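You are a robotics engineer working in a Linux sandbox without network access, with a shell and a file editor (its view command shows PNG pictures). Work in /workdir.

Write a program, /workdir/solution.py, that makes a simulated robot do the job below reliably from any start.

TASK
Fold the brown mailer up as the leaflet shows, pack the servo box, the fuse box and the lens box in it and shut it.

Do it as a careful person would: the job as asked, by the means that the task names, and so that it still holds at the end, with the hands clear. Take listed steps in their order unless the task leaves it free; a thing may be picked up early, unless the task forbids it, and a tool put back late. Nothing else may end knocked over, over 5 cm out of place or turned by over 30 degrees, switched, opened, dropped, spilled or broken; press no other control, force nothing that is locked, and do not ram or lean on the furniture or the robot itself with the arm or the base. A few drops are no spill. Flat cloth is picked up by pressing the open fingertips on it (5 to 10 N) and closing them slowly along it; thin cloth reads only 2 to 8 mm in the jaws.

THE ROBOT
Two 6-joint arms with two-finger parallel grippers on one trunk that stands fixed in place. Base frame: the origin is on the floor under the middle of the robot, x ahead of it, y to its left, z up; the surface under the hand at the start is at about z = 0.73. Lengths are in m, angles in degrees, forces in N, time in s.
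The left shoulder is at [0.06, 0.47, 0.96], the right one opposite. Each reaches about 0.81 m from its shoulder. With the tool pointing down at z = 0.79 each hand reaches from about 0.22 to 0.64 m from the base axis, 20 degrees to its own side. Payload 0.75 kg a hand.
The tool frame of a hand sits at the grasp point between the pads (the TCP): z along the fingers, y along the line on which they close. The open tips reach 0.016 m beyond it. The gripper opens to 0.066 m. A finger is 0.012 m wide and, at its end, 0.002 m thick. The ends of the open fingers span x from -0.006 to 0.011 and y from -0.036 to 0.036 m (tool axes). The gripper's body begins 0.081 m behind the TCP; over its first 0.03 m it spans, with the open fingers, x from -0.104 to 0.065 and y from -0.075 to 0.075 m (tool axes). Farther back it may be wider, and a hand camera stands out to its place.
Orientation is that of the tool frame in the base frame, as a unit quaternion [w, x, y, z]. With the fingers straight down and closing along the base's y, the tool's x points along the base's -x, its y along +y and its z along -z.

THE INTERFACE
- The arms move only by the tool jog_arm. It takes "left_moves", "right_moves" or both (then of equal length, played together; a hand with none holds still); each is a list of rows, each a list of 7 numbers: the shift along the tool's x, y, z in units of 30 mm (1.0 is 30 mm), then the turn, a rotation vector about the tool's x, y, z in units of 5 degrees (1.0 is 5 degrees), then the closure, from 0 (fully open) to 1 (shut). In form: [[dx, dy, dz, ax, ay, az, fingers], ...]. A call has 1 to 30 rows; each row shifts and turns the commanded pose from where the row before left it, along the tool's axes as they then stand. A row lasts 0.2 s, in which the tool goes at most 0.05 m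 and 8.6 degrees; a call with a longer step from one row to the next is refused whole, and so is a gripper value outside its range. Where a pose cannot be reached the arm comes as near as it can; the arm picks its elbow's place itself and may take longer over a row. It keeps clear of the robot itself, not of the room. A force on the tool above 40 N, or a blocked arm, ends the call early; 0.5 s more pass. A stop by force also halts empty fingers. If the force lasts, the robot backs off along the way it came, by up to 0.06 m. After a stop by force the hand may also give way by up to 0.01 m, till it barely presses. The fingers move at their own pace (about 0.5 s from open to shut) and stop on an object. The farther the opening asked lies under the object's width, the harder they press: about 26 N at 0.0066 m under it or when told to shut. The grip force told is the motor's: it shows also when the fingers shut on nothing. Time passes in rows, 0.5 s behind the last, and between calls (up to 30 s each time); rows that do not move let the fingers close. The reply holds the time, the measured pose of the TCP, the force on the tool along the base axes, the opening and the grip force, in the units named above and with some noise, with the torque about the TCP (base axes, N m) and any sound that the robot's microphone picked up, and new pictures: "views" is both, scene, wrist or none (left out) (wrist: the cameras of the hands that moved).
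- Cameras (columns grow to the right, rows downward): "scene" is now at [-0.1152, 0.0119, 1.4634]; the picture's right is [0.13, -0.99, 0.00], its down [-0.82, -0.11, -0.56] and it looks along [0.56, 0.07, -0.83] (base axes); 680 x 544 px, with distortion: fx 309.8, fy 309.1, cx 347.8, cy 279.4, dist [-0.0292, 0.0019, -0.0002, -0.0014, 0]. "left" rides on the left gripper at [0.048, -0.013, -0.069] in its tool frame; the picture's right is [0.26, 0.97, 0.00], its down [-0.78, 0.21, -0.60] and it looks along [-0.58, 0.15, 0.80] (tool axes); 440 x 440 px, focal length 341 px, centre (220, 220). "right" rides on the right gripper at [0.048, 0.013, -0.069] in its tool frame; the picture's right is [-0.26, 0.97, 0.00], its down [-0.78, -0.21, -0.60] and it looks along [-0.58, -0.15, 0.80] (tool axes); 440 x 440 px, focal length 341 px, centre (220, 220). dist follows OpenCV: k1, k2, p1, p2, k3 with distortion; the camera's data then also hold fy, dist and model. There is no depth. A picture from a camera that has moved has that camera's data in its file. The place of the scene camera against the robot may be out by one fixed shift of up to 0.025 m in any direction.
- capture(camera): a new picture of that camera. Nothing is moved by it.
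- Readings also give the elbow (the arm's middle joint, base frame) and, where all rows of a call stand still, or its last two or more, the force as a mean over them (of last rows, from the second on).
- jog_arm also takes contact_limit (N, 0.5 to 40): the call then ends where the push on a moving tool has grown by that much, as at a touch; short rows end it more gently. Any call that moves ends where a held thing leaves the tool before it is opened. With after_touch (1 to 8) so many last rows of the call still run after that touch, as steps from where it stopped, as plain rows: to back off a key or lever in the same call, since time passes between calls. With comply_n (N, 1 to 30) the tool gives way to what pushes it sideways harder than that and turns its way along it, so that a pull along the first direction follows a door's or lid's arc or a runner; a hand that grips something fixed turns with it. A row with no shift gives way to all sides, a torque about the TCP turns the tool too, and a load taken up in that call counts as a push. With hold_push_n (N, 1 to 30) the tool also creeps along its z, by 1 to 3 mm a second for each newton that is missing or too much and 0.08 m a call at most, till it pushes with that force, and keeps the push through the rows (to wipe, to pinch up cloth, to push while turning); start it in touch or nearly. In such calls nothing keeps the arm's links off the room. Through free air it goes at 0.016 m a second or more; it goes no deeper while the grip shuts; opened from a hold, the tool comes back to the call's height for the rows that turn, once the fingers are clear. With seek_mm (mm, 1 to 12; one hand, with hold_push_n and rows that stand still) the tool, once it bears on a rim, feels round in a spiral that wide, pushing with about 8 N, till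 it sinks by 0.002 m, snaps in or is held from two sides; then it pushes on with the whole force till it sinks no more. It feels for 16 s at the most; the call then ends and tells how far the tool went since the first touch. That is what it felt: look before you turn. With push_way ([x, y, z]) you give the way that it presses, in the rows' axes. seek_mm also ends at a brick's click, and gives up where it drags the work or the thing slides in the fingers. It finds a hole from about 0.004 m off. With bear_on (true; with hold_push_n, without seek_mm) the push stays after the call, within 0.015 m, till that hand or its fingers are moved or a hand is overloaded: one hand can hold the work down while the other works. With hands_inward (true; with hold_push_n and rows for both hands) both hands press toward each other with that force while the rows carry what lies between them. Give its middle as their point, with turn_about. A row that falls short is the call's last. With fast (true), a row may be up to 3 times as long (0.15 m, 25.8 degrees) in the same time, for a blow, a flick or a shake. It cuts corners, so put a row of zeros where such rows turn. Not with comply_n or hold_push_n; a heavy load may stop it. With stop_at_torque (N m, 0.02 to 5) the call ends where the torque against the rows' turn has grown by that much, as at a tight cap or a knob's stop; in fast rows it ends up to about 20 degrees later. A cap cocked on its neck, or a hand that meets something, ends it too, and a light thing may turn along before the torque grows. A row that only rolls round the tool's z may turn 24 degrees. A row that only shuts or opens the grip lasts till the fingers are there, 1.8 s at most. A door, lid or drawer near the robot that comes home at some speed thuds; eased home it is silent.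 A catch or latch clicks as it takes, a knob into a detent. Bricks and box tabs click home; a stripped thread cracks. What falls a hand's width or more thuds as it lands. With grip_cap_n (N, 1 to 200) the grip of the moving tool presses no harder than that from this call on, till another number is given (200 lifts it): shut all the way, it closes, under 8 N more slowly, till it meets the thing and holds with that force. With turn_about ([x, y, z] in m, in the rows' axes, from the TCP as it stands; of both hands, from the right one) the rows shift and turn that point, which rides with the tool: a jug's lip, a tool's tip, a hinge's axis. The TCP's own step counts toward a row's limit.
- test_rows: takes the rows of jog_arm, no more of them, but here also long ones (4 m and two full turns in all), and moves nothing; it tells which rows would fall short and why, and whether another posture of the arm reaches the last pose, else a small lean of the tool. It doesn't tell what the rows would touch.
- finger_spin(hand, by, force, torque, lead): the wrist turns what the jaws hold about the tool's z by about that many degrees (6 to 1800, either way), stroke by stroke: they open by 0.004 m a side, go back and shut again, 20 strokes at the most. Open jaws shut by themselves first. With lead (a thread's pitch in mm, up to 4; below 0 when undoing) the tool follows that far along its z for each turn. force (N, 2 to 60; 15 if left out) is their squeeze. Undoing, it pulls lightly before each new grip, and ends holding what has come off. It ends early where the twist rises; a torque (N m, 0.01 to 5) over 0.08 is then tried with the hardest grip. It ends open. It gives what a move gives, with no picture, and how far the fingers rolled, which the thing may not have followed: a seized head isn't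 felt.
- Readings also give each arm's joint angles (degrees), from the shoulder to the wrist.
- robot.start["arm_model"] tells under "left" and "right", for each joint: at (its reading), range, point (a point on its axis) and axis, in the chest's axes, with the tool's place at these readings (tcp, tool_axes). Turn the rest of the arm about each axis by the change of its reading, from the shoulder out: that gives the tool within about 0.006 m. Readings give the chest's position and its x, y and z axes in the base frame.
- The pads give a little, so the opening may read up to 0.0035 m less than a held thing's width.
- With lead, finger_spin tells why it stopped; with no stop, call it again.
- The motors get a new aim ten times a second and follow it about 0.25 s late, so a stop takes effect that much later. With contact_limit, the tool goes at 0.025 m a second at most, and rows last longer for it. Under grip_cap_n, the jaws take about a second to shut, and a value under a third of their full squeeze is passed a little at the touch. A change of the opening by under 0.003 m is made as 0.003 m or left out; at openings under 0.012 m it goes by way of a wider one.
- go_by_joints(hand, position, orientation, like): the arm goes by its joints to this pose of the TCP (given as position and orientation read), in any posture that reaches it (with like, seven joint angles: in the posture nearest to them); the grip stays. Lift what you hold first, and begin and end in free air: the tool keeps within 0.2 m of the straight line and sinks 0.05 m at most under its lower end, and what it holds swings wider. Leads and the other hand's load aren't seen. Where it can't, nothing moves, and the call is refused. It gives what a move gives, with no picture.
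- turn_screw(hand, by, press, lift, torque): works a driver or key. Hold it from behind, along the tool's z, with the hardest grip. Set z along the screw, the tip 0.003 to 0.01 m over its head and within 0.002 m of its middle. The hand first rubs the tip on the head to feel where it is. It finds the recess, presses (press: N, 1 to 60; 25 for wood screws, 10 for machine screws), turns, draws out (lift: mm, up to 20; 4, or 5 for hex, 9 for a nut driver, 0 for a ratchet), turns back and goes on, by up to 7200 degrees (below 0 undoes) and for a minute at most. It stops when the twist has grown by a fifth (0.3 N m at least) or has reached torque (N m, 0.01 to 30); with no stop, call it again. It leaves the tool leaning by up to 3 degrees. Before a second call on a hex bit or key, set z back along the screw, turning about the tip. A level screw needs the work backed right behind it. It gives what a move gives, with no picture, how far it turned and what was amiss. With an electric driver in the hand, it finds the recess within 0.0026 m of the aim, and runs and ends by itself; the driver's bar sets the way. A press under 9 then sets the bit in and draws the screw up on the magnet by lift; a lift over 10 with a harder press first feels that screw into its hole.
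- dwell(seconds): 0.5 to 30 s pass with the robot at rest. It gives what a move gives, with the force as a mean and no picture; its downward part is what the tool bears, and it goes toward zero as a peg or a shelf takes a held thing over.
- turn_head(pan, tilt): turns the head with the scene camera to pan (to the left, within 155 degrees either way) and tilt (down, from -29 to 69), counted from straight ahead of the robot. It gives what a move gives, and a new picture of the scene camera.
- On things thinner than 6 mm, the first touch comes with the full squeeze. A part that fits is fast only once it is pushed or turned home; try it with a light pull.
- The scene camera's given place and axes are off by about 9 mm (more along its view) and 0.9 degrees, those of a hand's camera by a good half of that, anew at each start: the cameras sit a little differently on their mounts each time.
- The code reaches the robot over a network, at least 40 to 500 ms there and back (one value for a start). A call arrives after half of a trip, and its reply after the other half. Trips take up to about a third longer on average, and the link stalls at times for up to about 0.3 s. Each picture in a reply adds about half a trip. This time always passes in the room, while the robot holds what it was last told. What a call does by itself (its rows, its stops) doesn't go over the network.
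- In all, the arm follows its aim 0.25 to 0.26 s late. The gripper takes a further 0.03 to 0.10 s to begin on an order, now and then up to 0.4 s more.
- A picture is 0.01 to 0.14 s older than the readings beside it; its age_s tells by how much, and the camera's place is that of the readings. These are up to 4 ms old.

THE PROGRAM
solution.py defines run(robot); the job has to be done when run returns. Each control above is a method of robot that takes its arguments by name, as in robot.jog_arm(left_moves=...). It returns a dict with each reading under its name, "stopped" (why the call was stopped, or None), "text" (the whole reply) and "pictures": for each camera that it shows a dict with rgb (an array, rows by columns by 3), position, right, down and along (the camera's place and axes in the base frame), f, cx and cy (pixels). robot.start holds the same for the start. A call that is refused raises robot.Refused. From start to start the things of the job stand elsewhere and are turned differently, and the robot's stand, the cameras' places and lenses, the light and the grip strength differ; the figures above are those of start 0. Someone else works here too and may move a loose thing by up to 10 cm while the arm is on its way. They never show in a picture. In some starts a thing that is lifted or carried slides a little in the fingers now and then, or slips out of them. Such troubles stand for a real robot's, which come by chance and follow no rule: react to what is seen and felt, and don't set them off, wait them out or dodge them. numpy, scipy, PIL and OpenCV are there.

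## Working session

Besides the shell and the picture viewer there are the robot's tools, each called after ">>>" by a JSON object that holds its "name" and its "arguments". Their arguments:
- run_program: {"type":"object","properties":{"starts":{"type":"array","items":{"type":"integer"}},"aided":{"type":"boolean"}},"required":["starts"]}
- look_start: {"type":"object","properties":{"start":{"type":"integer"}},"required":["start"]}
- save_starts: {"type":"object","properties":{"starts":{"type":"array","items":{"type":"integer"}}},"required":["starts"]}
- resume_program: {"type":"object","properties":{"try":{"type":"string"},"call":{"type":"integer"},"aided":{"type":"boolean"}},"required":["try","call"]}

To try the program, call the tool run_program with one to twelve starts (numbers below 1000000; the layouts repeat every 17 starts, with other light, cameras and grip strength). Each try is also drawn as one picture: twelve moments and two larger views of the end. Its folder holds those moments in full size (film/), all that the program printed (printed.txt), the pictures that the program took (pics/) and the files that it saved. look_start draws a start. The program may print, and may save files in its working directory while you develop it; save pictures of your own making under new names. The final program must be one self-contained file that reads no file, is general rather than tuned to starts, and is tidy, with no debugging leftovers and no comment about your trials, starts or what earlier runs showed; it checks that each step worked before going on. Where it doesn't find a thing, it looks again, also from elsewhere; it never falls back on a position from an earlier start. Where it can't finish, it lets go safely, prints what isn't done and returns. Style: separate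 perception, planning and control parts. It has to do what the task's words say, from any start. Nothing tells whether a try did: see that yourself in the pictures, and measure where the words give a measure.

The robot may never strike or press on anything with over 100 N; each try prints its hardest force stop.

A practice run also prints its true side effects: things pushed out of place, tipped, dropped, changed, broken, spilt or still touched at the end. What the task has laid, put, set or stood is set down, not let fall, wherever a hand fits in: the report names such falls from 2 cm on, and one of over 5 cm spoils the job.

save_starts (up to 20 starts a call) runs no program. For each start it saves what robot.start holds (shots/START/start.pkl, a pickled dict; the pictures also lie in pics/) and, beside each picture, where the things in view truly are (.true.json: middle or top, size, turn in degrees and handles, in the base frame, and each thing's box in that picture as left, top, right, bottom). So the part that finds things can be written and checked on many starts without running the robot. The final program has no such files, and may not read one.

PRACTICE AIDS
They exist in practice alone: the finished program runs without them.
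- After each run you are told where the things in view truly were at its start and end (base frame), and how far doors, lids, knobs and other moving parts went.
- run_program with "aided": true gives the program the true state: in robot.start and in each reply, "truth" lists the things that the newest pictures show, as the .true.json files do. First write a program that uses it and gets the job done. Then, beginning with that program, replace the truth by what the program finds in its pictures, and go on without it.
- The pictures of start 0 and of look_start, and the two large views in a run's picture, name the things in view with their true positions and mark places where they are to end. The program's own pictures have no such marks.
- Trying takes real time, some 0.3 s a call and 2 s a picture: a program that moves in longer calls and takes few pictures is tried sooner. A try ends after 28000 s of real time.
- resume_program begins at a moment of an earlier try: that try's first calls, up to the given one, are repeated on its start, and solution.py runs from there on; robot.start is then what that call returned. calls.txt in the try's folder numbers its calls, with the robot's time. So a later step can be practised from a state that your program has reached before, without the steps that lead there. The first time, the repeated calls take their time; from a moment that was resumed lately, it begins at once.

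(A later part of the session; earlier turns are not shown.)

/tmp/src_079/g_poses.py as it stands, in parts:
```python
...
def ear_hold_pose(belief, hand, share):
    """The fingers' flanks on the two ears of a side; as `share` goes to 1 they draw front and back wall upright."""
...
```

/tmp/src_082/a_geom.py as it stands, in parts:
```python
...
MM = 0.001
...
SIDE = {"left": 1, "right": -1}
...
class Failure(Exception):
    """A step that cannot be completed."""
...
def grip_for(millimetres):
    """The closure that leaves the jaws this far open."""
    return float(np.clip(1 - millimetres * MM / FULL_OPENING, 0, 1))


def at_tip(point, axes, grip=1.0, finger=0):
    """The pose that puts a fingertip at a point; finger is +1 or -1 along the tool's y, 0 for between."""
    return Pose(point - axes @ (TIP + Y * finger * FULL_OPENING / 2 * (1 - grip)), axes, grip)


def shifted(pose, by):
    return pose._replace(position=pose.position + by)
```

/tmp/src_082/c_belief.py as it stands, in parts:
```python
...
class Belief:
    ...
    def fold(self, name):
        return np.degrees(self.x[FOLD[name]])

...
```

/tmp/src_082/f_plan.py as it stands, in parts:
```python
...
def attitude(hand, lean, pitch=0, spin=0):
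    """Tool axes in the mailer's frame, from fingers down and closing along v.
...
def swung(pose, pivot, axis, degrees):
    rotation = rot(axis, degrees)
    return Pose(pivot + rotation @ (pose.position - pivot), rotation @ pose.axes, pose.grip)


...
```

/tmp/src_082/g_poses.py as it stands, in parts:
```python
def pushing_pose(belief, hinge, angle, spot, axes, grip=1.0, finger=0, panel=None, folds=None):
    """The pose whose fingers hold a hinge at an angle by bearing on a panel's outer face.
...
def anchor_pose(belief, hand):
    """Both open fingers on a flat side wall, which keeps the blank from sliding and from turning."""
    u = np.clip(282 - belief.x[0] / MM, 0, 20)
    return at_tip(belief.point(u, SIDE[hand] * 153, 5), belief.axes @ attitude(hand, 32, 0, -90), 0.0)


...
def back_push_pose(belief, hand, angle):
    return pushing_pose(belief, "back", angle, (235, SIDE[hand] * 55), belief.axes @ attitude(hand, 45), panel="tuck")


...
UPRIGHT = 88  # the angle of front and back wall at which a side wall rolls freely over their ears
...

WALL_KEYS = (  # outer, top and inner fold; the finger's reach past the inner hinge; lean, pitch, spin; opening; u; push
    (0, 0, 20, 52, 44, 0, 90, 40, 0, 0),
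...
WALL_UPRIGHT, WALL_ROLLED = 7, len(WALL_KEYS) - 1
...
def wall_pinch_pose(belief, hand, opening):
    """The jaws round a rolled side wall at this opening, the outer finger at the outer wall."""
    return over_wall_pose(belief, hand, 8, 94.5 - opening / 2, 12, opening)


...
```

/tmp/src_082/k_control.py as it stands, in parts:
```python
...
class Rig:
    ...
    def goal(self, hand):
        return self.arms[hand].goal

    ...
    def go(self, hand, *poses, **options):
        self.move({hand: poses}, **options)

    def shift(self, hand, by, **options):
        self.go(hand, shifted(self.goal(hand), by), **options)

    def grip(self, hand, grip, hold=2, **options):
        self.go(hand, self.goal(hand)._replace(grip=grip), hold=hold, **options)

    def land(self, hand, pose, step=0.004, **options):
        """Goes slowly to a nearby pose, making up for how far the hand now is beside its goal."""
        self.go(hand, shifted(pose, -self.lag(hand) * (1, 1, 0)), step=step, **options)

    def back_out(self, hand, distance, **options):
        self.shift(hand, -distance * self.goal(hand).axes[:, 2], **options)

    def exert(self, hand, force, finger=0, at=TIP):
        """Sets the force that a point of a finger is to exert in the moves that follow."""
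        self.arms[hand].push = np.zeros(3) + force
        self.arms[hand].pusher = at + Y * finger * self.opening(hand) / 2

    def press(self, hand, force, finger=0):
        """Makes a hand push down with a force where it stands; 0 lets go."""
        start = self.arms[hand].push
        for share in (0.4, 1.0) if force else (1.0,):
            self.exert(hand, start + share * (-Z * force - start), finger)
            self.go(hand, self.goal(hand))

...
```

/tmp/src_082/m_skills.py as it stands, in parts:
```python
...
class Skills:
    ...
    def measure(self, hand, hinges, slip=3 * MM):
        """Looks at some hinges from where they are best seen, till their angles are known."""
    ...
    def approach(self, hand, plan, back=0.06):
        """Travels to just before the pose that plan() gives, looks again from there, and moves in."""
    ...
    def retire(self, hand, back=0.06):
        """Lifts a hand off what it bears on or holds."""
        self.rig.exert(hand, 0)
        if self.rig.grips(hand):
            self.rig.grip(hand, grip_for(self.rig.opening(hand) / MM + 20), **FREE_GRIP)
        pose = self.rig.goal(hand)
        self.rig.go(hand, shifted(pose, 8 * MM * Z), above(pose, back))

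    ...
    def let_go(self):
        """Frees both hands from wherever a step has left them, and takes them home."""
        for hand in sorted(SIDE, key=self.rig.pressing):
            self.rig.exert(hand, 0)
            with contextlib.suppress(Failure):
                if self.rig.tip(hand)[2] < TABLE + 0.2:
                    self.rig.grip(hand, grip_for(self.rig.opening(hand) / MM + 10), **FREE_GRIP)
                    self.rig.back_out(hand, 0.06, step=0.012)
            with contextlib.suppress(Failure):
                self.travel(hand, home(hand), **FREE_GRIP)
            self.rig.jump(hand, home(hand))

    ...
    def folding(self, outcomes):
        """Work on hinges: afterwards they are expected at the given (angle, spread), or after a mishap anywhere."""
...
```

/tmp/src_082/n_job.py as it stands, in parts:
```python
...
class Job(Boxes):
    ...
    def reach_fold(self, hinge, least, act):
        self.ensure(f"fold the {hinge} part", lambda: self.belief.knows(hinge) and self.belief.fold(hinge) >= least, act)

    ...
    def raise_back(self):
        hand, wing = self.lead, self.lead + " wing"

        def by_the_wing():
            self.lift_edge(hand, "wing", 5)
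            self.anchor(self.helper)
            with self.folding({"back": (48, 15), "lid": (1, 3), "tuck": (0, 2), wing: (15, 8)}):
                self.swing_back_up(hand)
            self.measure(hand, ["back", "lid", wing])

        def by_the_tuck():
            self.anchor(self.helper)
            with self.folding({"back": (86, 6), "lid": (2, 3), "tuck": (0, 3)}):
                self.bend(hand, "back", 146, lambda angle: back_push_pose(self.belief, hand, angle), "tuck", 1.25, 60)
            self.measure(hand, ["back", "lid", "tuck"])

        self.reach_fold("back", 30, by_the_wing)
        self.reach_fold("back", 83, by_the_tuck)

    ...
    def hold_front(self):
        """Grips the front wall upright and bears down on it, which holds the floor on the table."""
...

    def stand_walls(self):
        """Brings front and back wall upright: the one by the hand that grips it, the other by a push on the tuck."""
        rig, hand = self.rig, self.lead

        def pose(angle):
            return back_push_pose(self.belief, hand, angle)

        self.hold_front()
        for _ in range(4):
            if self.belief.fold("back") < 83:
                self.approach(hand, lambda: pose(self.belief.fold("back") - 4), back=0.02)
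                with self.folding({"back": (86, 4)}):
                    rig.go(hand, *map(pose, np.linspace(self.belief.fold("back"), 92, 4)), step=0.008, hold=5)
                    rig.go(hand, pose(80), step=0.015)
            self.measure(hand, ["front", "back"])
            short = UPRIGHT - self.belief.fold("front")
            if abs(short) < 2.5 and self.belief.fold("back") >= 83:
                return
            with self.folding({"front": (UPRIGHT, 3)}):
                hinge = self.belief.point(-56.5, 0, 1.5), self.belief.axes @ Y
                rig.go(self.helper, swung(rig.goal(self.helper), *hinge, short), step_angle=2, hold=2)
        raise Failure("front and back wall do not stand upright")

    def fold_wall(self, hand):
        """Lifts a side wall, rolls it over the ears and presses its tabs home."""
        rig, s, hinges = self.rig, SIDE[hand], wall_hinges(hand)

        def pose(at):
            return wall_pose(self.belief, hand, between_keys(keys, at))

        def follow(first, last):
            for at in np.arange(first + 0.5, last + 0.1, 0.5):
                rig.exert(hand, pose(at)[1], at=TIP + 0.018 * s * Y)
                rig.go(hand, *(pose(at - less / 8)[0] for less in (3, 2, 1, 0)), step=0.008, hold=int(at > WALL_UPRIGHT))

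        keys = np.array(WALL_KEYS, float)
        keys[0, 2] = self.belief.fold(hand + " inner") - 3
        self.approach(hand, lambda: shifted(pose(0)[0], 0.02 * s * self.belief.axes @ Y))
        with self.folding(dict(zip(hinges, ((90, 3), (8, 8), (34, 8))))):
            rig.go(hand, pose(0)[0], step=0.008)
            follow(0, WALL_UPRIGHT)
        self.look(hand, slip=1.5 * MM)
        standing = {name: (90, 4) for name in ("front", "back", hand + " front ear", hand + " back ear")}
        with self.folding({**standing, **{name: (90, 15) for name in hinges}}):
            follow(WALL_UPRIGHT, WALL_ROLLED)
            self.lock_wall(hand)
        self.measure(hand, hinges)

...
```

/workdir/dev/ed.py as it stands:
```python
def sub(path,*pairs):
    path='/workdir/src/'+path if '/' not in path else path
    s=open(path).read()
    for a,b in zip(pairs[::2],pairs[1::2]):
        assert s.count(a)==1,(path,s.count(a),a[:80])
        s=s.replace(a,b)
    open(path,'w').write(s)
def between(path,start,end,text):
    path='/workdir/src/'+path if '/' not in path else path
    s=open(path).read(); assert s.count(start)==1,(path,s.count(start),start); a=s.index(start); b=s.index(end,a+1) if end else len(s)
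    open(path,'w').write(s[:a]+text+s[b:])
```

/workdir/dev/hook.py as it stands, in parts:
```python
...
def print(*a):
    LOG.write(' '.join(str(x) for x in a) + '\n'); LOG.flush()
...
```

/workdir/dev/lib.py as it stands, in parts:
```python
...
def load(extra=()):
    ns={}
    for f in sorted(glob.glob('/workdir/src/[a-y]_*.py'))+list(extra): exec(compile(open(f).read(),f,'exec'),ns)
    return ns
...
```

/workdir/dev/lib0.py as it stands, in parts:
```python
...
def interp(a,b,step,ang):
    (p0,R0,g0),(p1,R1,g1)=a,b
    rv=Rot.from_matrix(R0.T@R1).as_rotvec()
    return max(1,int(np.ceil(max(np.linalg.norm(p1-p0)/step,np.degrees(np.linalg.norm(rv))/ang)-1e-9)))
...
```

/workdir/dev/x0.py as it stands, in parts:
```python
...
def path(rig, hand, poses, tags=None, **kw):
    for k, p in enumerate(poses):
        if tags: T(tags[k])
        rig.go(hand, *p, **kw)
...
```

```bash
cd /workdir && dev/L 079_start4 405 481 175 | grep -v "capture" | cut -c1-175 | head -90; ls runs/079_start4 runs/079_start4/pics | head -20
```

```text
#405 LOOK turn_ear/measure right 4.2s dP4.9,-1.1,-0.2 
== 405 t=872 STEP fold and lock the side walls M374,3,0 f=62 b=60 lfe=88 lbe=87 lw=6 li=20 rfe=92 rbe=88
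== 405 t=872 lock the left wall M374,3,0 f=62 b=60 lfe=88 lbe=87 lw=6 li=20 rfe=92 rbe=88
#406 hold_ears/approach/travel r:-8,-119,133 e1,-0,2 F4,4,-2 w66.0/0 | M374,3,0 f=62 b=59 lfe=88 lbe=87 li=20 rfe=92 rbe=88 ri=18
#408 LOOK first_wall/hold_ears/approach right 0.9s dP5.7,-0.8,-0.2 
#409 first_wall/hold_ears/approach r:6,-74,77 e1,-1,2 F-2,-3,3 w66.0/0 | M374,3,0 f=62 b=59 lfe=88 lbe=87 li=20 rfe=92 rbe=88 ri=18
#410 first_wall/hold_ears/land r:5,-72,65 e1,0,2 F-2,-2,4 w66.0/0 | M374,3,0 f=62 b=60 lfe=88 lbe=87 li=20 rfe=92 rbe=88
#411 first_wall/hold_ears r:4,-74,62 e-1,-1,-1 F-1,1,8 w65.4/0 | M374,3,0 f=62 b=61 lfe=88 lbe=87 li=20 rfe=92 rbe=86 ri=18
#412 first_wall/hold_ears r:4,-74,55 e-1,-1,1 F-4,-4,12 w29.2/0 | M374,3,0 f=73 b=75 lfe=88 lbe=87 li=20 rfe=87 rbe=89
#413 first_wall/hold_ears r:4,-74,55 e-1,-1,0 F-1,-0,17 w28.4/0 | M374,3,0 f=73 b=75 lfe=88 lbe=87 li=20 rfe=87 rbe=88
#415 LOOK first_wall/hold_ears right 5.6s dP7.0,0.4,-0.2 f=77~6(73)! rfe=93~6(87)! rbe=91~1(88)! 
#416 approach/travel/retire l:-1,181,76 e1,2,0 F6,-4,-5 w66.0/0 | M374,3,0 f=74 b=75 lbe=87 li=20 rfe=87 rbe=89 ri=18
#417 fold_wall/approach/travel l:-1,264,93 e0,-12,22 F6,-2,-4 w40.0/0 | M374,3,0 f=74 b=75 li=20 rfe=87 rbe=88 ri=18
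#418 fold_wall/approach/travel l:-1,278,71 e-1,2,-0 F0,-0,2 w40.0/0 | M374,3,0 f=74 b=75 li=20 rfe=87 rbe=88 ri=18
#420 LOOK first_wall/fold_wall/approach left 4.3s dP6.1,-1.1,0.1 rfe=93~6(87)! rbe=91~1(88)! 
#421 first_wall/fold_wall/approach l:-1,235,9 e-1,1,1 F-4,1,3 w40.0/0 | M374,3,0 f=74 b=75 li=20 rfe=87 rbe=88 ri=18
#422 first_wall/fold_wall l:-0,216,7 e-0,2,0 F-4,3,3 w40.0/1 | M374,3,0 f=74 b=75 li=20 rfe=87 rbe=88 ri=18
#423 first_wall/fold_wall l:-0,212,13 e-0,2,0 F2,0,-5 w40.0/0 | M374,3,0 f=74 b=75 li=24 rfe=87 rbe=88 ri=18
#424 first_wall/fold_wall l:-0,206,24 e-0,1,1 F-0,2,-5 w39.8/0 | M374,3,0 f=74 b=75 lbe=87 lo=3 lt=5 li=30 rfe=87 rbe=88 ri=18
#425 first_wall/fold_wall l:2,201,12 e2,2,2 F-2,4,4 w40.0/0 | M374,3,0 f=74 b=75 lbe=87 lt=4 li=31 rfe=87 rbe=88 ri=18
#426 first_wall/fold_wall l:-0,194,9 e-0,1,1 F-4,4,3 w40.0/0 | M374,3,0 f=74 b=75 lbe=87 lo=4 lt=6 li=32 rfe=87 rbe=88 ri=18
#427 first_wall/fold_wall l:-1,183,22 e-1,-1,2 F3,-1,-7 w40.0/0 | M374,3,0 f=74 b=75 lfe=88 lbe=87 lo=10 lt=7 li=34 rfe=87 rbe=88 ri=18
#428 first_wall/fold_wall l:-2,172,39 e-2,-2,2 F-1,3,-5 w40.0/0 | M374,2,0,t1 f=74 b=76 lfe=88 lbe=87 lo=15 lt=9 li=36 rfe=88 rbe=89
#429 first_wall/fold_wall l:-4,165,54 e-2,-1,1 F5,-1,-6 w40.0/0 | M374,2,0,t2 f=74 b=76 lfe=88 lbe=87 lo=29 lt=8 li=34 rfe=89 rbe=90 ro=3
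#430 first_wall/fold_wall l:-4,151,69 e-2,-1,1 F0,2,-4 w36.8/0 | M374,2,0,t3 f=74 b=76 lfe=88 lbe=87 lo=46 lt=7 li=32 rfe=89 rbe=91 ro=3
#431 first_wall/fold_wall l:2,120,84 e-1,-2,1 F-2,6,2 w36.8/0 | M374,2,0,t2 f=74 b=76 lfe=88 lbe=87 lw=6 lo=73 lt=6 li=31 rfe=89 rbe=90 ro=3
#432 first_wall/fold_wall l:8,89,85 e-0,3,-1 F-3,7,2 w33.6/0 | M374,2,0,t1 f=74 b=76 lfe=102 lbe=103 lw=6 lo=93 lt=8 li=33 rfe=87 rbe=89
#433 first_wall/fold_wall l:9,114,83 e0,-1,3 F3,-6,-2 w33.8/0 | M374,2,0 f=74 b=76 lfe=88 lbe=87 lw=6 lo=82 lt=4 li=28 rfe=86 rbe=88
#434 first_wall/fold_wall l:9,137,65 e1,1,1 F-0,-1,2 w33.8/0 | M374,2,0 f=74 b=76 lfe=88 lbe=87 lw=6 lo=69 lt=3 li=24 rfe=86 rbe=88
#435 first_wall/fold_wall l:8,122,69 e-1,-0,0 F-3,6,3 w33.8/0 | M374,2,0 f=74 b=76 lfe=88 lbe=87 lw=6 lo=81 lt=3 li=24 rfe=86 rbe=88
#436 first_wall/fold_wall l:8,107,71 e-2,-0,-0 F-4,7,3 w33.6/0 | M374,2,0 f=74 b=76 lfe=96 lbe=96 lw=6 lo=92 lt=3 li=24 rfe=86 rbe=87
#437 first_wall/fold_wall/draw_upright r:3,-73,51 e-0,-1,0 F-3,-4,19 w17.8/0 | M374,2,0 f=80 b=82 lfe=98 lbe=100 lw=6 lo=92 lt=5 li=24 rfe=85 rbe=89
#440 LOOK first_wall/fold_wall/draw_upright left,right 4.7s dP5.8,-0.7,-0.1 f=86~3(80)! lfe=87~2(98)! lbe=86~1(100)! lt=5~4 li=23~4 rfe=95~4(85)! 
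#441 first_wall/fold_wall/draw_upright r:2,-71,48 e-2,2,-0 F-6,-2,16 w13.6/0 | M375,2,0 f=81 b=86 lfe=95 lbe=103 lw=6 lo=91 lt=7 li=25 rfe=88 rbe=93
#444 LOOK first_wall/fold_wall/draw_upright left,right 1.3s dP5.1,-1.1,-0.2 f=88~3(81)! lfe=87~2(95)! lbe=86~1(103)! lt=10~3(7)! li=20~3(25)! rfe=95~4(88)! 
#445 first_wall/fold_wall l:8,104,70 e-1,1,-0 F-5,11,7 w33.4/0 | M375,2,0 f=81 b=86 lfe=95 lbe=103 lw=6 lo=91 lt=15 li=37 rfe=88 rbe=93
#446 first_wall/fold_wall l:7,101,67 e-1,2,-2 F-2,6,8 w33.8/0 | M375,2,0 f=81 b=86 lfe=94 lbe=102 lw=6 lo=91 lt=38 li=41 rfe=88 rbe=93
#447 first_wall/fold_wall l:7,100,65 e-1,3,-1 F-4,5,9 w34.0/0 | M375,2,0 f=81 b=86 lfe=91 lbe=93 lw=6 lo=90 lt=53 li=37 rfe=88 rbe=93
#448 first_wall/fold_wall l:7,101,62 e-1,6,-1 F-5,4,9 w34.0/0 | M375,2,0 f=81 b=86 lfe=89 lbe=89 lw=6 lo=88 lt=75 li=36 rfe=88 rbe=93
#449 first_wall/fold_wall l:8,100,62 e-1,6,1 F-6,6,10 w33.8/0 | M375,2,0 f=81 b=86 lfe=92 lbe=89 lw=6 lo=89 lt=78 li=36 rfe=88 rbe=93
#450 first_wall/fold_wall l:9,98,61 e1,4,3 F-5,6,9 w33.8/0 | M375,2,0 f=81 b=86 lfe=93 lbe=89 lw=6 lo=89 lt=79 li=36 rfe=88 rbe=93
#451 first_wall/fold_wall l:13,93,55 e5,3,5 F-3,5,8 w36.8/0 | M375,2,0 f=82 b=87 lfe=94 lbe=90 lw=6 lo=90 lt=79 li=46 rfe=88 rbe=93
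   near l:li=-1
#452 first_wall/fold_wall l:12,88,45 e4,2,4 F-1,3,5 w37.0/1 | M375,2,0 f=82 b=87 lfe=89 lbe=89 lw=6 lo=88 lt=80 li=57 rfe=88 rbe=93
   near l:li=-1
#453 first_wall/fold_wall l:11,85,30 e3,2,3 F-2,5,5 w37.0/0 | M375,2,0 f=82 b=87 lfe=89 lbe=89 lw=6 lo=88 lt=78 li=71 rfe=88 rbe=93
   near l:li=-1
#454 first_wall/fold_wall l:10,83,17 e2,1,3 F-2,3,4 w37.0/0 | M375,2,0 f=82 b=87 lfe=89 lbe=89 lo=88 lt=76 li=79 rfe=88 rbe=93
   near l:li=-1
#455 first_wall/fold_wall/lock_wall l:11,81,17 e3,1,5 F-0,1,0 w26.4/2 | M376,1,0 f=82 b=86 lfe=91 lbe=89 lo=89 lt=76 li=84 rfe=89 rbe=95 !! stopped in row 1 (left hand): the h
#456 fold_wall/lock_wall/take_up_again r:4,-70,48 e-1,2,-0 F0,4,6 w14.0/0 | M376,1,0 f=82 b=87 lfe=90 lbe=89 lo=89 lt=76 li=84 rfe=89 rbe=94
#457 fold_wall/lock_wall/take_up_again | M376,1,0 f=82 b=87 lfe=90 lbe=90 lo=89 lt=76 li=84 rfe=89 rbe=94
   near l:li=-1
#458 first_wall/fold_wall/lock_wall l:13,84,17 e5,-0,5 F3,-5,-3 w8.2/32 | M376,-5,0 f=84 b=88 lfe=90 lbe=90 lw=6 lo=90 lt=70 li=110 rfe=91 rbe=97
   near l:li=-1
#459 first_wall/fold_wall/lock_wall l:10,85,17 e2,-4,5 F5,-10,-5 w8.2/33 | M375,-4,1 f=84 b=88 lfe=90 lbe=90 lw=6 lo=90 lt=69 li=111 rfe=90 rbe=95
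   near l:li=-1
#460 first_wall/fold_wall/lock_wall l:10,85,17 e2,-4,5 F4,-7,17 w8.2/33 | M375,-3,1 f=84 b=88 lfe=90 lbe=90 lw=6 lo=90 lt=69 li=111 rfe=89 rbe=95
   near l:li=-1
#461 first_wall/fold_wall/lock_wall l:10,86,17 e2,-4,5 F6,-6,28 w8.2/33 | M375,-3,1 f=84 b=88 lfe=90 lbe=90 lw=6 lo=90 lt=70 li=110 rfe=89 rbe=94
   near l:li=-1
#462 first_wall/fold_wall/lock_wall l:10,86,16 e2,-4,4 F1,-3,1 w8.2/33 | M375,-3,1 f=84 b=88 lfe=90 lbe=90 lw=6 lo=90 lt=70 li=110 rfe=89 rbe=94
   near l:li=-1
#463 fold_wall/lock_wall/grip l:10,88,16 e2,-2,4 F1,-2,1 w20.4/0 | M375,-3,1 f=84 b=88 lfe=90 lbe=90 lw=6 lo=90 lt=68 li=107 rfe=89 rbe=94
   near l:li=-1
#464 fold_wall/lock_wall/back_out l:-21,91,74 e-1,2,-1 F4,-6,-4 w19.2/1 | M358,16,9,t14 f=84 b=88 lfe=89 lbe=89 lw=6 lo=89 lt=64 li=102 rfe=71 rbe=69 ro=13 ri=18
#465 first_wall/fold_wall/lock_wall l:-0,99,68 e0,10,-8 F-4,8,-0 w10.8/33 | M370,19,2,t12 f=85 b=86 lfe=90 lbe=90 lw=6 lo=90 lt=66 li=113 rfe=66 rbe=66 ro=12 ri=18
#466 fold_wall/lock_wall/land l:4,95,58 e4,15,-6 F-6,16,1 w9.2/34 | M375,12,3,t9 f=84 b=87 lfe=90 lbe=90 lw=6 lo=90 lt=70 li=110 rfe=67 rbe=69 ro=9 ri=18
#467 fold_wall/lock_wall/press l:-1,95,50 e-1,16,-14 F1,2,3 w8.8/33 | M373,10,4,t7 f=84 b=88 lfe=90 lbe=90 lw=6 lo=90 lt=70 li=110 rfe=67 rbe=68 ro=7 ri=18
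#468 fold_wall/lock_wall/press l:-9,99,37 e-8,19,-26 F2,-1,2 w8.6/33 | M368,11,6,t3 f=83 b=89 lfe=90 lbe=90 lw=6 lo=90 lt=71 li=109 rfe=64 rbe=64 ro=3 ri=18
#469 fold_wall/lock_wall/wait | M368,11,6,t2 f=83 b=89 lfe=90 lbe=90 lw=6 lo=90 lt=71 li=109 rfe=64 rbe=64 ro=3 ri=18
#470 fold_wall/lock_wall/press l:1,91,55 e1,12,-9 F1,3,-2 w9.0/33 | M374,8,3,t8 f=82 b=89 lfe=90 lbe=90 lw=6 lo=90 lt=65 li=115 rfe=70 rbe=72 ro=8 ri=18
#471 first_wall/fold_wall/lock_wall l:0,91,66 e1,12,-13 F3,-3,-6 w10.4/33 | M373,11,3,t11 f=82 b=89 lfe=90 lbe=90 lw=6 lo=90 lt=59 li=119 rfe=69 rbe=70 ro=10 ri=18
#472 fold_wall/measure/travel l:-16,15,128 e14,28,-27 F-4,8,0 w66.0/0 | M364,-29,13 f=78 b=80 lfe=88 lw=6 li=68 rfe=87 rbe=85
#473 fold_wall/measure/travel l:-29,-15,156 e-1,-0,-0 F-3,9,1 w66.0/0 | M364,-29,13 f=78 b=80 lw=6 li=68 rfe=87 rbe=85 ri=18
#475 LOOK first_wall/fold_wall/measure left 11.6s dP3.4,18.7,-0.2 f=89~2(78)! l=-5~4(-1)! t=1~5 lfe=90~6 lbe=90~6 lt=98~9 li=89~8(68)! rfe=95~6(87)! rbe=92~5(85)! rw=-1~5 ri=1
#476 fold_wall/measure/travel l:-115,101,102 e-0,-1,1 F2,-7,-3 w66.0/0 | M364,-29,13 f=78 b=79 lfe=88 lt=44 li=68 rfe=87 rbe=85 ri=18
#478 LOOK first_wall/fold_wall/measure left 12.0s dP5.8,-0.4,0.0 f=93~2(78)! b=77~3(79)! l=4~4(-1)! lbe=90~8 lt=43~4 li=69~3 rfe=95~8(87)! rbe=92~7(85)! rw=1~7 ri=18~3 
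#479 fold_wall/measure/travel l:-72,113,157 e-1,0,-0 F-5,8,-0 w66.0/0 | M364,-28,13 f=78 b=79 lt=44 li=68 rfe=88 rbe=84 ri=18
#481 LOOK first_wall/fold_wall/measure left 11.3s dP5.1,-0.6,-0.1 f=94~2(78)! l=2~2(-1)! lbe=90~8 lt=44~3 li=68~3 rfe=95~8(88)! rbe=92~7(84)! rw=1~6 
== 481 t=1026 lock the left wall M364,-28,13 f=78 b=79 lt=44 li=68 rfe=88 rbe=84 ri=18
runs/079_start4:
calls.txt
film
film.png
log.pkl
log.txt
pics
printed.txt
solution.py
state_0.pkl
state_104.pkl
state_131.pkl
state_159.pkl
state_207.pkl
state_219.pkl
state_235.pkl
state_248.pkl
state_3.pkl
state_319.pkl
state_331.pkl
```

```bash
cd /workdir && ls runs | grep -E "^0(6[5-9]|7[0-5])"; for r in $(ls runs | grep -E "^0(5|6|7[0-5])"); do n=$(grep -c -i click runs/$r/log.txt 2>/dev/null); [ "${n:-0}" -gt 0 ] && echo $r $n; done
```

```text
065_start4
066_start4
067_start4
068_start4
069_start4
070_start4
071_start4
072_start4
073_start4
074_start4
075_start4
063_start4 1
065_start4 1
068_start4 1
```

```bash
cd /workdir && for r in 063 065 068; do echo == $r; grep -i -B14 -A5 click runs/${r}_start4/log.txt | cut -c1-230; done; echo == 064; tail -22 runs/064_start4/log.txt | cut -c1-200
```

```text
== 063
      {'f': 91.1, 'b': 89.7, 'rbe': 89.6, 'rw': 4.8, 'ro': 90.0, 'rt': 70.2, 'ri': 109.9}
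#232 ease r:8,-89,22 e1,4,2 F-4,-6,5 w8.4/21 M391,27,731,11,t0 f=91 b=90 l=-2 lfe=109 lbe=116 lw=-4 rbe=90 rw=5 ro=90 rt=70 ri=110
#233 press6 r:8,-89,22 e0,4,2 F2,4,10 w8.4/21 M391,27,731,11,t0 f=91 b=90 l=-2 lfe=109 lbe=116 lw=-4 rbe=90 rw=5 ro=90 rt=71 ri=109
      {'f': 91.1, 'b': 89.7, 'rbe': 89.6, 'rw': 4.8, 'ro': 90.0, 'rt': 70.9, 'ri': 109.2}
#234 press12 r:8,-90,22 e0,4,2 F4,6,14 w8.4/20 M391,27,731,11,t0 f=91 b=90 l=-2 lfe=109 lbe=116 lw=-4 rbe=90 rw=5 ro=90 rt=72 ri=109
      {'f': 91.1, 'b': 89.7, 'rbe': 89.5, 'rw': 4.8, 'ro': 89.9, 'rt': 71.6, 'ri': 108.6}
#235 press12 r:8,-89,22 e0,4,2 F1,3,-4 w8.4/21 M391,27,731,11,t0 f=91 b=90 l=-2 lfe=109 lbe=116 lw=-4 rbe=90 rw=5 ro=90 rt=72 ri=108
#236 open r:10,-89,23 e2,5,2 F4,6,-4 w19.4/0 M391,27,731,11,t0 f=91 b=90 l=-2 lfe=109 lbe=116 lw=-4 rbe=90 rw=5 ro=90 rt=77 ri=102
      {'f': 91.2, 'b': 89.7, 'rbe': 89.5, 'rw': 4.8, 'ro': 89.7, 'rt': 76.7, 'ri': 102.4}
#237 open r:-17,-93,73 e0,0,-2 F5,7,-4 w19.4/0 M391,26,732,11,t0 f=91 b=90 l=-2 lfe=110 lbe=116 lw=-4 rbe=90 rw=5 ro=90 rt=77 ri=102
#238 open r:1,-88,78 e1,-0,-2 F-5,-6,2 w0.0/23 M391,26,731,11,t0 f=91 b=90 l=-2 lfe=110 lbe=116 lw=-3 rbe=90 rw=5 ro=90 rt=77 ri=102
#239 open r:1,-90,66 e2,-1,-2 F1,0,3 w0.0/23 M390,26,731,11,t0 f=91 b=90 l=-2 lfe=110 lbe=116 lw=-3 rbe=90 rw=5 ro=90 rt=78 ri=102
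#240 open r:1,-89,64 e2,-1,0 F-0,-3,6 w0.0/23 M390,26,731,11,t0 f=91 b=90 l=-2 lfe=110 lbe=116 lw=-3 rbe=90 rw=5 ro=90 rt=80 ri=99 heard: click, click
#241 press8 r:1,-89,64 e2,-1,0 F-0,-3,8 w0.0/23 M390,26,731,11,t0 f=91 b=90 l=-2 lfe=110 lbe=116 lw=-3 rbe=90 rw=5 ro=90 rt=80 ri=99
#242 press8 r:1,-89,64 e2,-1,0 F1,-1,12 w0.0/23 M390,26,731,11,t0 f=91 b=90 l=-2 lfe=110 lbe=116 lw=-3 rbe=90 rw=5 ro=90 rt=80 ri=99
      {'f': 91.2, 'b': 89.8, 'rbe': 89.8, 'rw': 4.8, 'ro': 90.3, 'rt': 80.4, 'ri': 98.8}
#243 press16 r:1,-90,64 e2,-2,-0 F1,-2,15 w0.0/23 M390,26,731,11,t0 f=91 b=90 l=-2 lfe=110 lbe=116 lw=-3 rbe=90 rw=5 ro=90 rt=80 ri=99
#244 press16 r:1,-90,64 e2,-1,-0 F3,-0,18 w0.0/23 M390,26,731,11,t0 f=91 b=90 l=-2 lfe=110 lbe=116 lw=-3 rbe=90 rw=5 ro=90 rt=83 ri=96
== 065
#229 pinch r:9,-83,21 e-2,6,1 F-5,-7,5 w19.6/26 M391,23,731,10,t0 f=89 b=88 lfe=106 lbe=114 lw=-1 rbe=90 rw=5 ro=90 rt=84 ri=81
#230 pinch r:11,-85,22 e0,4,2 F-4,-6,6 w8.4/20 M391,26,731,11,t0 f=91 b=90 l=-2 lfe=110 lbe=117 lw=-3 rbe=90 rw=5 ro=90 rt=70 ri=110
#231 press14 r:11,-85,22 e0,4,2 F6,6,17 w8.4/20 M391,27,731,11,t0 f=91 b=90 l=-2 lfe=109 lbe=117 lw=-4 rbe=90 rw=5 ro=90 rt=72 ri=109
#232 press28 r:11,-85,21 e0,4,1 F7,8,26 w8.4/20 M391,26,731,11,t0 f=91 b=90 l=-2 lfe=109 lbe=116 lw=-3 rbe=90 rw=5 ro=90 rt=80 ri=100 heard: click, click
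#233 press28 r:11,-86,21 e0,4,1 F3,3,-3 w8.4/20 M391,26,731,11,t0 f=91 b=90 l=-2 lfe=109 lbe=117 lw=-4 rbe=90 rw=5 ro=90 rt=80 ri=100
#234 open r:12,-85,22 e1,4,1 F4,3,-4 w19.6/0 M391,26,731,11,t0 f=91 b=90 l=-2 lfe=110 lbe=117 lw=-4 rbe=90 rw=5 ro=90 rt=81 ri=99
#235 open r:-14,-90,73 e0,0,-2 F5,6,-4 w19.6/0 M391,26,731,11,t0 f=91 b=90 l=-2 lfe=110 lbe=117 lw=-3 rbe=90 rw=5 ro=90 rt=81 ri=99
#236 open r:1,-88,74 e1,0,-2 F-5,-6,2 w0.0/26 M391,26,731,11,t0 f=91 b=90 l=-2 lfe=110 lbe=117 lw=-3 rbe=90 rw=5 ro=90 rt=81 ri=99
#237 open r:0,-88,65 e2,-0,1 F-0,-2,6 w0.0/26 M391,26,731,11,t0 f=91 b=90 l=-2 lfe=110 lbe=117 lw=-3 rbe=90 rw=5 ro=90 rt=81 ri=99
== 068
#268 wall8.0 l:6,83,69 e-2,0,-1 F-4,7,11 w33.6/0 M389,25,731,11,t0 f=91 b=89 lfe=94 lbe=93 lw=-1 lo=90 lt=38 li=52 rfe=90 rbe=90 ro=90 rt=93 ri=88
#269 wall8.5 l:6,81,66 e-2,1,-1 F-4,5,9 w33.8/0 M389,25,731,11,t0 f=91 b=89 lfe=94 lbe=93 lw=-1 lo=90 lt=58 li=49 rfe=90 rbe=90 ro=90 rt=93 ri=88
#270 wall9.0 l:6,83,61 e-3,4,-3 F-4,4,8 w34.0/0 M389,25,731,11,t0 f=91 b=89 lfe=94 lbe=89 lw=-1 lo=86 lt=80 li=46 rfe=90 rbe=90 ro=90 rt=93 ri=88
#271 wall9.5 l:8,81,60 e-1,4,-1 F-4,4,7 w33.8/0 M389,25,731,11,t0 f=91 b=89 lfe=94 lbe=89 lw=-1 lo=86 lt=81 li=46 rfe=90 rbe=90 ro=90 rt=93 ri=88
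#272 wall10.0 l:9,79,59 e0,3,2 F-4,5,8 w33.8/0 M389,25,731,11,t0 f=91 b=89 lfe=94 lbe=89 lw=-1 lo=86 lt=80 li=48 rfe=90 rbe=90 ro=90 rt=93 ri=88
#273 wall10.5 l:10,72,50 e2,2,1 F-2,4,5 w37.2/0 M389,25,731,11,t0 f=91 b=89 lfe=90 lbe=89 lw=-1 lo=87 lt=82 li=56 rfe=90 rbe=90 ro=90 rt=93 ri=88
#274 wall11.0 l:11,69,42 e2,1,1 F-3,4,4 w37.2/0 M389,25,731,11,t0 f=91 b=89 lfe=89 lbe=89 lw=-1 lo=88 lt=86 li=59 rfe=90 rbe=90 ro=90 rt=93 ri=88
#275 wall11.5 l:11,65,29 e2,2,1 F-3,5,3 w37.2/0 M389,25,731,11,t0 f=91 b=89 lfe=90 lbe=89 lo=89 lt=98 li=54 rfe=90 rbe=90 rw=5 ro=90 rt=93 ri=88
#276 wall12.0 l:10,62,15 e2,-1,2 F-1,3,5 w37.2/0 M389,25,731,11,t0 f=91 b=89 lfe=90 lbe=89 lo=89 lt=98 li=58 rfe=90 rbe=90 rw=5 ro=90 rt=93 ri=88
== L1 at call 276 M389,25,731,11,t0 f=91 b=89 lfe=90 lbe=89 lo=89 lt=98 li=58 rfe=90 rbe=90 rw=5 ro=90 rt=93 ri=88
#277 pinch l:9,65,15 e2,-1,3 F-5,11,6 w28.2/4 M389,25,731,11,t0 f=91 b=89 lfe=90 lbe=90 lo=89 lt=98 li=61 rfe=90 rbe=90 rw=5 ro=90 rt=93 ri=88
#278 pinch l:11,81,17 e3,2,5 F0,-0,0 w8.6/17 M390,23,731,10,t0 f=91 b=89 lfe=90 lbe=90 lo=90 lt=70 li=110 rfe=90 rbe=90 rw=5 ro=90 rt=93 ri=88
#279 pinch l:11,82,17 e4,-3,5 F4,-8,-4 w8.4/17 M390,23,731,10,t0 f=91 b=89 lfe=90 lbe=90 lo=90 lt=71 li=110 rfe=90 rbe=90 rw=5 ro=90 rt=93 ri=88
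#280 press14 l:11,82,16 e3,-3,4 F3,-3,17 w8.6/17 M390,23,731,10,t0 f=91 b=89 lfe=90 lbe=90 lo=90 lt=74 li=106 rfe=90 rbe=90 rw=5 ro=90 rt=93 ri=88
#281 press28 l:11,82,14 e3,-3,2 F4,-4,28 w8.4/33 M390,23,731,10,t0 f=91 b=89 lfe=90 lbe=90 lo=90 lt=82 li=99 rfe=90 rbe=90 rw=5 ro=90 rt=93 ri=88 heard: click, click
#282 press28 l:9,83,14 e2,-3,2 F1,0,0 w8.4/33 M390,23,731,11,t0 f=91 b=89 lfe=90 lbe=90 lo=90 lt=82 li=98 rfe=90 rbe=90 rw=5 ro=90 rt=93 ri=88
#283 open l:10,78,14 e2,-1,2 F0,-0,1 w20.4/0 M390,23,731,11,t0 f=91 b=89 lfe=90 lbe=90 lo=90 lt=82 li=97 rfe=90 rbe=90 rw=5 ro=90 rt=93 ri=88
#284 open l:-21,79,76 e-0,-1,0 F3,-7,-3 w20.4/0 M389,23,731,11,t0 f=91 b=89 lfe=90 lbe=90 lo=90 lt=82 li=97 rfe=90 rbe=90 rw=5 ro=90 rt=93 ri=88
#285 open l:1,88,76 e1,1,-0 F-4,6,2 w0.0/24 M389,23,731,11,t0 f=91 b=89 lfe=90 lbe=90 lw=-1 lo=90 lt=82 li=97 rfe=90 rbe=90 ro=90 rt=93 ri=88
#286 open l:0,86,65 e1,-1,1 F1,-1,4 w0.0/24 M389,23,731,11,t0 f=91 b=89 lfe=90 lbe=90 lw=-1 lo=90 lt=82 li=97 rfe=90 rbe=90 ro=90 rt=93 ri=88
== 064
#244 wall3.5 l:5,98,94 e-1,-2,1 F6,-6,-3 w34.0/0 M391,22,731,11,t0 f=84 b=84 lfe=94 lbe=89 lw=-1 lt=-1 rfe=89 rbe=89 ro=89 ri=86
#245 wall4.0 l:6,121,76 e1,-2,2 F0,-2,0 w34.0/0 M391,22,731,11,t0 f=84 b=84 lfe=94 lbe=89 lw=-1 lt=-1 li=31 rfe=89 rbe=89 ro=89 ri=86
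#246 wall4.5 l:4,100,77 e-2,-5,0 F-4,6,2 w34.0/0 M391,22,731,11,t0 f=84 b=84 lfe=94 lbe=89 lw=-1 lt=-1 li=31 rfe=89 rbe=89 ro=89 ri=87
#247 wall5.0 l:2,83,77 e-5,-6,-1 F-2,5,2 w34.0/0 M391,22,731,11,t0 f=84 b=84 lfe=94 lbe=89 lw=-1 lt=-1 rfe=89 rbe=89 ro=89 ri=88
#248 wall5.5 l:0,79,71 e-6,-5,-4 F-4,6,1 w34.0/0 M391,22,731,11,t0 f=84 b=84 lfe=94 lbe=89 lw=-1 lt=-1 rfe=89 rbe=89 ro=89 ri=88
#249 wall6.0 l:1,80,63 e-7,-0,-9 F-4,6,1 w34.0/0 M391,22,731,11,t0 f=84 b=84 lfe=94 lbe=89 lw=-1 lt=-1 li=31 rfe=89 rbe=89 ro=89 ri=88
#250 wall6.5 l:5,84,57 e-4,6,-10 F-3,6,0 w34.0/0 M391,22,731,11,t0 f=84 b=84 lfe=94 lbe=89 lw=-1 lt=-1 li=31 rfe=89 rbe=89 ro=89 ri=88
#251 wall7.0 l:8,87,53 e-2,11,-10 F-3,7,2 w34.0/0 M391,22,731,11,t0 f=84 b=84 lfe=94 lbe=89 lw=-1 lt=-1 li=31 rfe=89 rbe=89 ro=89 ri=89
#252 wall7.5 l:9,87,51 e-1,12,-9 F-2,6,2 w34.0/0 M391,22,731,11,t0 f=83 b=84 lfe=94 lbe=89 lw=-1 lt=-1 li=31 rfe=89 rbe=89 ro=89 ri=89
#253 wall8.0 l:11,87,49 e0,12,-7 F-4,6,2 w34.0/0 M391,22,731,11,t0 f=83 b=84 lfe=94 lbe=89 lw=-1 lt=-1 li=31 rfe=89 rbe=89 ro=89 ri=89
#254 wall8.0 M391,21,731,11,t0 f=83 b=83 lfe=94 lbe=88 lw=-1 lt=-1 li=31 rfe=89 rbe=89 ro=89 ri=90
#255 wall8.5 l:12,81,43 e2,10,-5 F-3,6,2 w34.0/0 M391,21,731,11,t0 f=83 b=83 lfe=94 lbe=88 lw=-1 lt=-1 li=31 rfe=89 rbe=89 ro=89 ri=91
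#256 wall9.0 l:11,78,37 e2,8,-3 F-4,5,2 w34.0/0 M391,21,731,11,t0 f=83 b=83 lfe=94 lbe=88 lw=-1 lt=-1 li=31 rfe=89 rbe=89 ro=89 ri=91
#257 wall9.5 l:12,76,30 e2,6,-1 F-1,3,2 w31.0/0 M391,21,731,11,t0 f=83 b=83 lfe=94 lbe=88 lw=-1 lt=-1 li=31 rfe=89 rbe=89 ro=89 ri=91
#258 wall10.0 l:10,79,20 e1,6,-2 F1,-1,2 w28.0/0 M391,21,731,11,t0 f=83 b=83 lfe=94 lbe=88 lt=-1 li=31 rfe=89 rbe=89 ro=89 ri=92
== L1 at call 258 M391,21,731,11,t0 f=83 b=83 lfe=94 lbe=88 lt=-1 li=31 rfe=89 rbe=89 ro=89 ri=92
#259 pinch l:10,79,20 e1,-2,-0 F0,2,2 w17.0/0 M391,21,731,11,t0 f=83 b=83 lfe=93 lbe=88 lt=-1 li=31 rfe=89 rbe=89 ro=89 ri=92
#260 pinch l:10,86,20 e0,-3,-0 F-1,2,2 w2.2/10 M391,21,731,11,t0 f=83 b=83 lfe=93 lbe=91 lt=-1 li=31 rfe=89 rbe=89 ro=89 ri=92
#261 press12 l:6,90,13 e-4,1,-7 F2,-0,8 w2.6/9 M391,21,731,11,t0 f=82 b=91 lfe=87 lbe=86 lt=-1 li=31 rfe=89 rbe=90 rw=5 ro=89 ri=93
#262 press24 l:4,93,7 e-6,4,-13 F5,-3,13 w3.2/10 M391,21,731,11,t0 f=82 b=91 lfe=84 lbe=82 lt=-1 li=31 rfe=89 rbe=90 rw=5 ro=89 ri=94
#263 press24 l:4,93,7 e-7,3,-13 F1,-3,0 w2.8/9 M391,21,732,11,t0 f=82 b=91 lfe=84 lbe=83 lt=-1 li=31 rfe=89 rbe=90 rw=5 ro=89 ri=94
== L2 at call 263 M391,21,732,11,t0 f=82 b=91 lfe=84 lbe=83 lt=-1 li=31 rfe=89 rbe=90 rw=5 ro=89 ri=94
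```

```bash
cd /workdir && cat > dev/series.py <<'E'
import sys,pickle,glob
d=sorted(glob.glob('/workdir/runs/'+sys.argv[1]+'*'))[0]; log=pickle.load(open(d+'/log.pkl','rb'))
for name in sys.argv[2:]:
    out=[];last=None
    for e in log:
        if name in e['seen']:
            a=e['truth'][name]['now']
            if last is None or abs(a-last)>0.6: out.append(f"#{e['n']}@{e['reply']['time']:.0f}:{a:.1f}"); last=a
    print(name,' '.join(out))
E
python3 dev/series.py 079_start4 'back wall' 'front wall'; python3 dev/series.py 079_start7 'back wall' 'front wall';  python3 dev/series.py 082_start4 'back wall'; python3 dev/series.py 082_start7 'back wall'; grep -h "back wall turns\|front wall turns" -o runs/079_start4/*.txt | head -2
```

```text
back wall #1@2:-0.0 #199@380:0.7 #202@390:49.5 #204@392:35.3 #212@416:74.9 #282@566:69.3 #324@656:89.7 #325@661:60.8 #386@805:59.5 #412@889:74.7 #422@914:75.4 #437@937:81.8 #441@944:85.9 #451@956:86.6 #458@965:87.6 #472@990:80.0 #479@1026:79.1 #487@1050:75.5 #491@1054:74.8 #501@1075:77.7 #529@1144:84.5 #534@1163:86.0 #542@1189:86.7 #547@1196:85.4 #551@1207:79.1 #552@1208:75.0
front wall #4@9:0.0 #292@583:6.5 #293@586:1.7 #296@592:3.4 #300@601:10.5 #301@603:26.1 #302@605:43.7 #303@607:22.0 #304@609:18.6 #308@613:13.3 #309@615:36.3 #310@617:53.8 #311@618:86.8 #312@620:105.3 #313@621:128.7 #314@632:131.4 #315@634:76.7 #336@696:90.7 #337@701:65.1 #398@846:85.5 #399@851:61.2 #401@864:62.2 #416@898:73.6 #454@961:81.8 #456@964:82.4 #472@990:77.7 #509@1103:78.4 #545@1193:84.7 #551@1207:79.4 #552@1208:77.7
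back wall #4@11:-0.0 #244@518:0.9 #245@519:0.2 #247@528:48.7 #249@531:35.4 #257@557:74.9 #304@664:70.2 #349@752:69.6 #375@817:60.9 #410@934:92.2 #414@953:74.7 #422@987:61.5 #446@1081:65.7 #452@1100:92.4 #476@1146:73.9 #484@1164:73.3 #529@1276:74.1 #553@1325:73.3 #570@1378:74.2 #571@1379:80.6 #574@1384:79.9 #577@1394:79.2 #579@1396:77.5 #580@1398:74.6
front wall #1@2:0.0 #314@683:6.4 #315@686:0.1 #322@702:7.3 #323@704:22.2 #324@706:6.9 #325@708:4.0 #326@710:5.8 #340@731:6.4 #341@738:7.4 #342@739:13.3 #343@741:28.5 #344@743:47.2 #345@745:26.7 #346@747:19.5 #350@753:28.0 #351@755:43.2 #352@757:62.9 #353@759:42.0 #354@761:30.2 #358@766:31.1 #359@768:53.4 #360@770:68.4 #361@772:87.8 #362@773:105.1 #363@775:132.0 #364@785:134.6 #365@788:79.5 #386@853:92.4 #387@858:68.0 #388@869:67.2 #433@1037:92.1 #436@1055:79.8 #461@1117:77.5 #464@1122:76.5 #470@1133:77.4 #472@1136:81.7 #476@1146:86.1 #480@1155:90.9 #484@1164:92.4 #497@1187:81.6 #501@1197:80.0 #524@1260:79.1 #525@1262:76.1 #528@1268:75.4 #530@1278:74.8 #534@1288:74.1 #549@1314:73.4 #570@1378:74.2 #571@1379:80.9 #574@1384:80.1
back wall #1@2:-0.0 #190@365:53.4 #191@367:52.6 #192@368:37.3 #200@391:85.7 #204@462:80.3 #213@480:109.9 #216@486:80.2 #220@494:78.5 #236@524:112.4 #239@530:80.2 #243@538:78.8
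back wall #4@10:-0.0 #237@495:51.4 #239@498:37.6 #247@526:85.2 #251@597:80.2 #260@621:112.7 #264@690:80.5 #273@710:112.5 #277@779:80.5
```

```bash
cd /workdir && python3 - <<'E'
import sys; sys.path.insert(0,'dev')
from ed import *
sub('g_poses.py', '''    u = np.clip(282 - belief.x[0] / MM, 0, 20)
    return at_tip(belief.point(u, SIDE[hand] * 153, 5), belief.axes @ attitude(hand, 32, 0, -90), 0.0)
''', '''    u = np.clip(284 - belief.point(0, SIDE[hand] * 180, 0)[0] / MM, 0, 38)
    return at_tip(belief.point(u, SIDE[hand] * 153, 5), belief.axes @ attitude(hand, 32, 0, -90), grip_for(min(66, 104 - 2 * u)))
''',
'''    return pushing_pose(belief, "back", angle, (235, SIDE[hand] * 55), belief.axes @ attitude(hand, 45), panel="tuck")
''', '''    axes = belief.axes @ attitude(hand, np.interp(angle, (95, 135), (45, 20)))
    return pushing_pose(belief, "back", angle, (235, SIDE[hand] * 55), axes, panel="tuck")
''',
'''WALL_KEYS = (''', '''def ear_hold_pose(belief, hand, back, grip=1.0):
    """The jaws astride a back ear while the back wall stands at an angle."""
    point = belief.point(86, SIDE[hand] * 127, 1.5, hand + " back ear", {"back": back, hand + " back ear": 90})
    return at_tip(point, belief.axes @ attitude(hand, 0, -30, 180), grip)


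WALL_KEYS = (''')
sub('m_skills.py', '''                    self.rig.back_out(hand, 0.06, step=0.012)
''', '''                    self.rig.shift(hand, 0.012 * Z, hold=1)
                    self.rig.back_out(hand, 0.06, step=0.012)
''')
sub('n_job.py', '''{"back": (86, 6), "lid": (2, 3), "tuck": (0, 3)}''', '''{"back": (80, 6), "lid": (1, 3), "tuck": (0, 3)}''',
'''"tuck", 1.25, 60)''', '''"tuck", 1.25, 20)''', '''self.reach_fold("back", 83, by_the_tuck)''', '''self.reach_fold("back", 76, by_the_tuck)''')
between('n_job.py', '    def stand_walls(self):', '    def fold_wall(self, hand):', '''    def stand_walls(self):
        """Holds the front wall upright, and pushes the back wall as far up as it will stay."""
        rig, hand = self.rig, self.lead

        def pose(angle):
            return back_push_pose(self.belief, hand, angle)

        self.hold_front()
        if self.belief.fold("back") < 76:
            self.approach(hand, lambda: pose(self.belief.fold("back") - 4), back=0.02)
            with self.folding({"back": (80, 4)}):
                rig.go(hand, *map(pose, np.linspace(self.belief.fold("back"), 92, 4)), step=0.008, hold=5)
                rig.go(hand, pose(82), pose(72), step=0.004)
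        for _ in range(4):
            self.measure(hand, ["front", "back"])
            short = UPRIGHT - self.belief.fold("front")
            if abs(short) < 2.5:
                return
            with self.folding({"front": (UPRIGHT, 3)}):
                hinge = self.belief.point(-56.5, 0, 1.5), self.belief.axes @ Y
                rig.go(self.helper, swung(rig.goal(self.helper), *hinge, short), step_angle=2, hold=2)
        raise Failure("the front wall does not stand upright")

    def hold_back(self):
        """Draws the back wall upright by an ear, while a pinched side wall keeps the front wall so."""
        rig, hand = self.rig, self.helper

        def astride():
            return ear_hold_pose(self.belief, hand, self.belief.fold("back"), grip_for(30))

        self.approach(hand, lambda: shifted(astride(), 0.035 * Z), back=0.01)
        with self.folding({"back": (90, 3), hand + " back ear": (90, 3)}):
            rig.land(hand, astride(), step=0.008)
            rig.grip(hand, 1.0, hold=4)
            rig.exert(hand, -8 * Z)
            rig.go(hand, ear_hold_pose(self.belief, hand, 90), step=0.002, hold=3)

''')
between('n_job.py', '        standing = {name: (90, 4)', '        rig.exert(hand, 0)\n        rig.grip(hand, grip_for(30))', '''        ears = {f"{hand} {wall} ear": (90, 2) for wall in ("front", "back")}
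        with self.folding({**ears, **dict(zip(hinges, ((90, 3), (70, 8), (110, 8))))}):
            follow(WALL_UPRIGHT, WALL_ROLLED)
            self.pinch_wall(hand)
        if hand == self.lead:
            self.hold_back()
        with self.folding({"front": (87, 4), "back": (87, 4), **{name: (90, 15) for name in hinges}}):
            self.lock_wall(hand)
        self.measure(hand, hinges)

    def pinch_wall(self, hand):
        """Pinches a rolled wall together, which brings its tabs over their slots."""
        def pinch(opening):
            return wall_pinch_pose(self.belief, hand, opening)

        self.rig.exert(hand, 2 * Z)
        self.rig.go(hand, pinch(28), step=0.003)
        self.rig.go(hand, pinch(20)._replace(grip=1.0), hold=2)
        self.rig.go(hand, pinch(9.4)._replace(grip=1.0), step=0.003, hold=3)
        self.rig.press(hand, 10)

    def lock_wall(self, hand):
        """Presses a pinched wall down till both tabs have clicked."""
        rig, clicks = self.rig, self.rig.clicks
        for force in (18, 28, 8):
            rig.exert(hand, -force * Z)
            rig.go(hand, rig.goal(hand), hold=3)
''')
E
sed -n '/def lock_wall/,/def clamp/p' src/n_job.py; export OMP_NUM_THREADS=1; python3 dev/dry.py -q 7 8 7 11 2>&1 | tail -20
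```

```text
    def lock_wall(self, hand):
        """Presses a pinched wall down till both tabs have clicked."""
        rig, clicks = self.rig, self.rig.clicks
        for force in (18, 28, 8):
            rig.exert(hand, -force * Z)
            rig.go(hand, rig.goal(hand), hold=3)
        rig.exert(hand, 0)
        rig.grip(hand, grip_for(30))
        rig.back_out(hand, 0.07, step=0.015)
        if rig.clicks < clicks + 2:
            rig.go(hand, over_wall_pose(self.belief, hand, 0, 88.5, 76, 4), hold=2)
            rig.land(hand, over_wall_pose(self.belief, hand, 0, 88.5, 64, 4))
            rig.press(hand, 22)
            rig.wait(1)
            rig.press(hand, 0)
            rig.shift(hand, 0.015 * Z)

    def clamp(self, hand):
start 8 [-0.228  0.402  0.555] left
   PARK servo ('right', 0, 0) [ 0.353 -0.118] -> [ 0.488 -0.196] 0
  calls 348 sim 805s cpu 9s
start 7 [-0.378  0.252  0.655] right
   PARK servo ('right', 0, 0) [ 0.503 -0.252] -> [ 0.525 -0.246] 90
  calls 350 sim 821s cpu 11s
start 11 [-0.178  0.452  0.605] left
   PARK servo ('right', 0, 0) [ 0.326 -0.127] -> [ 0.488 -0.146] 0
  calls 349 sim 809s cpu 10s
```

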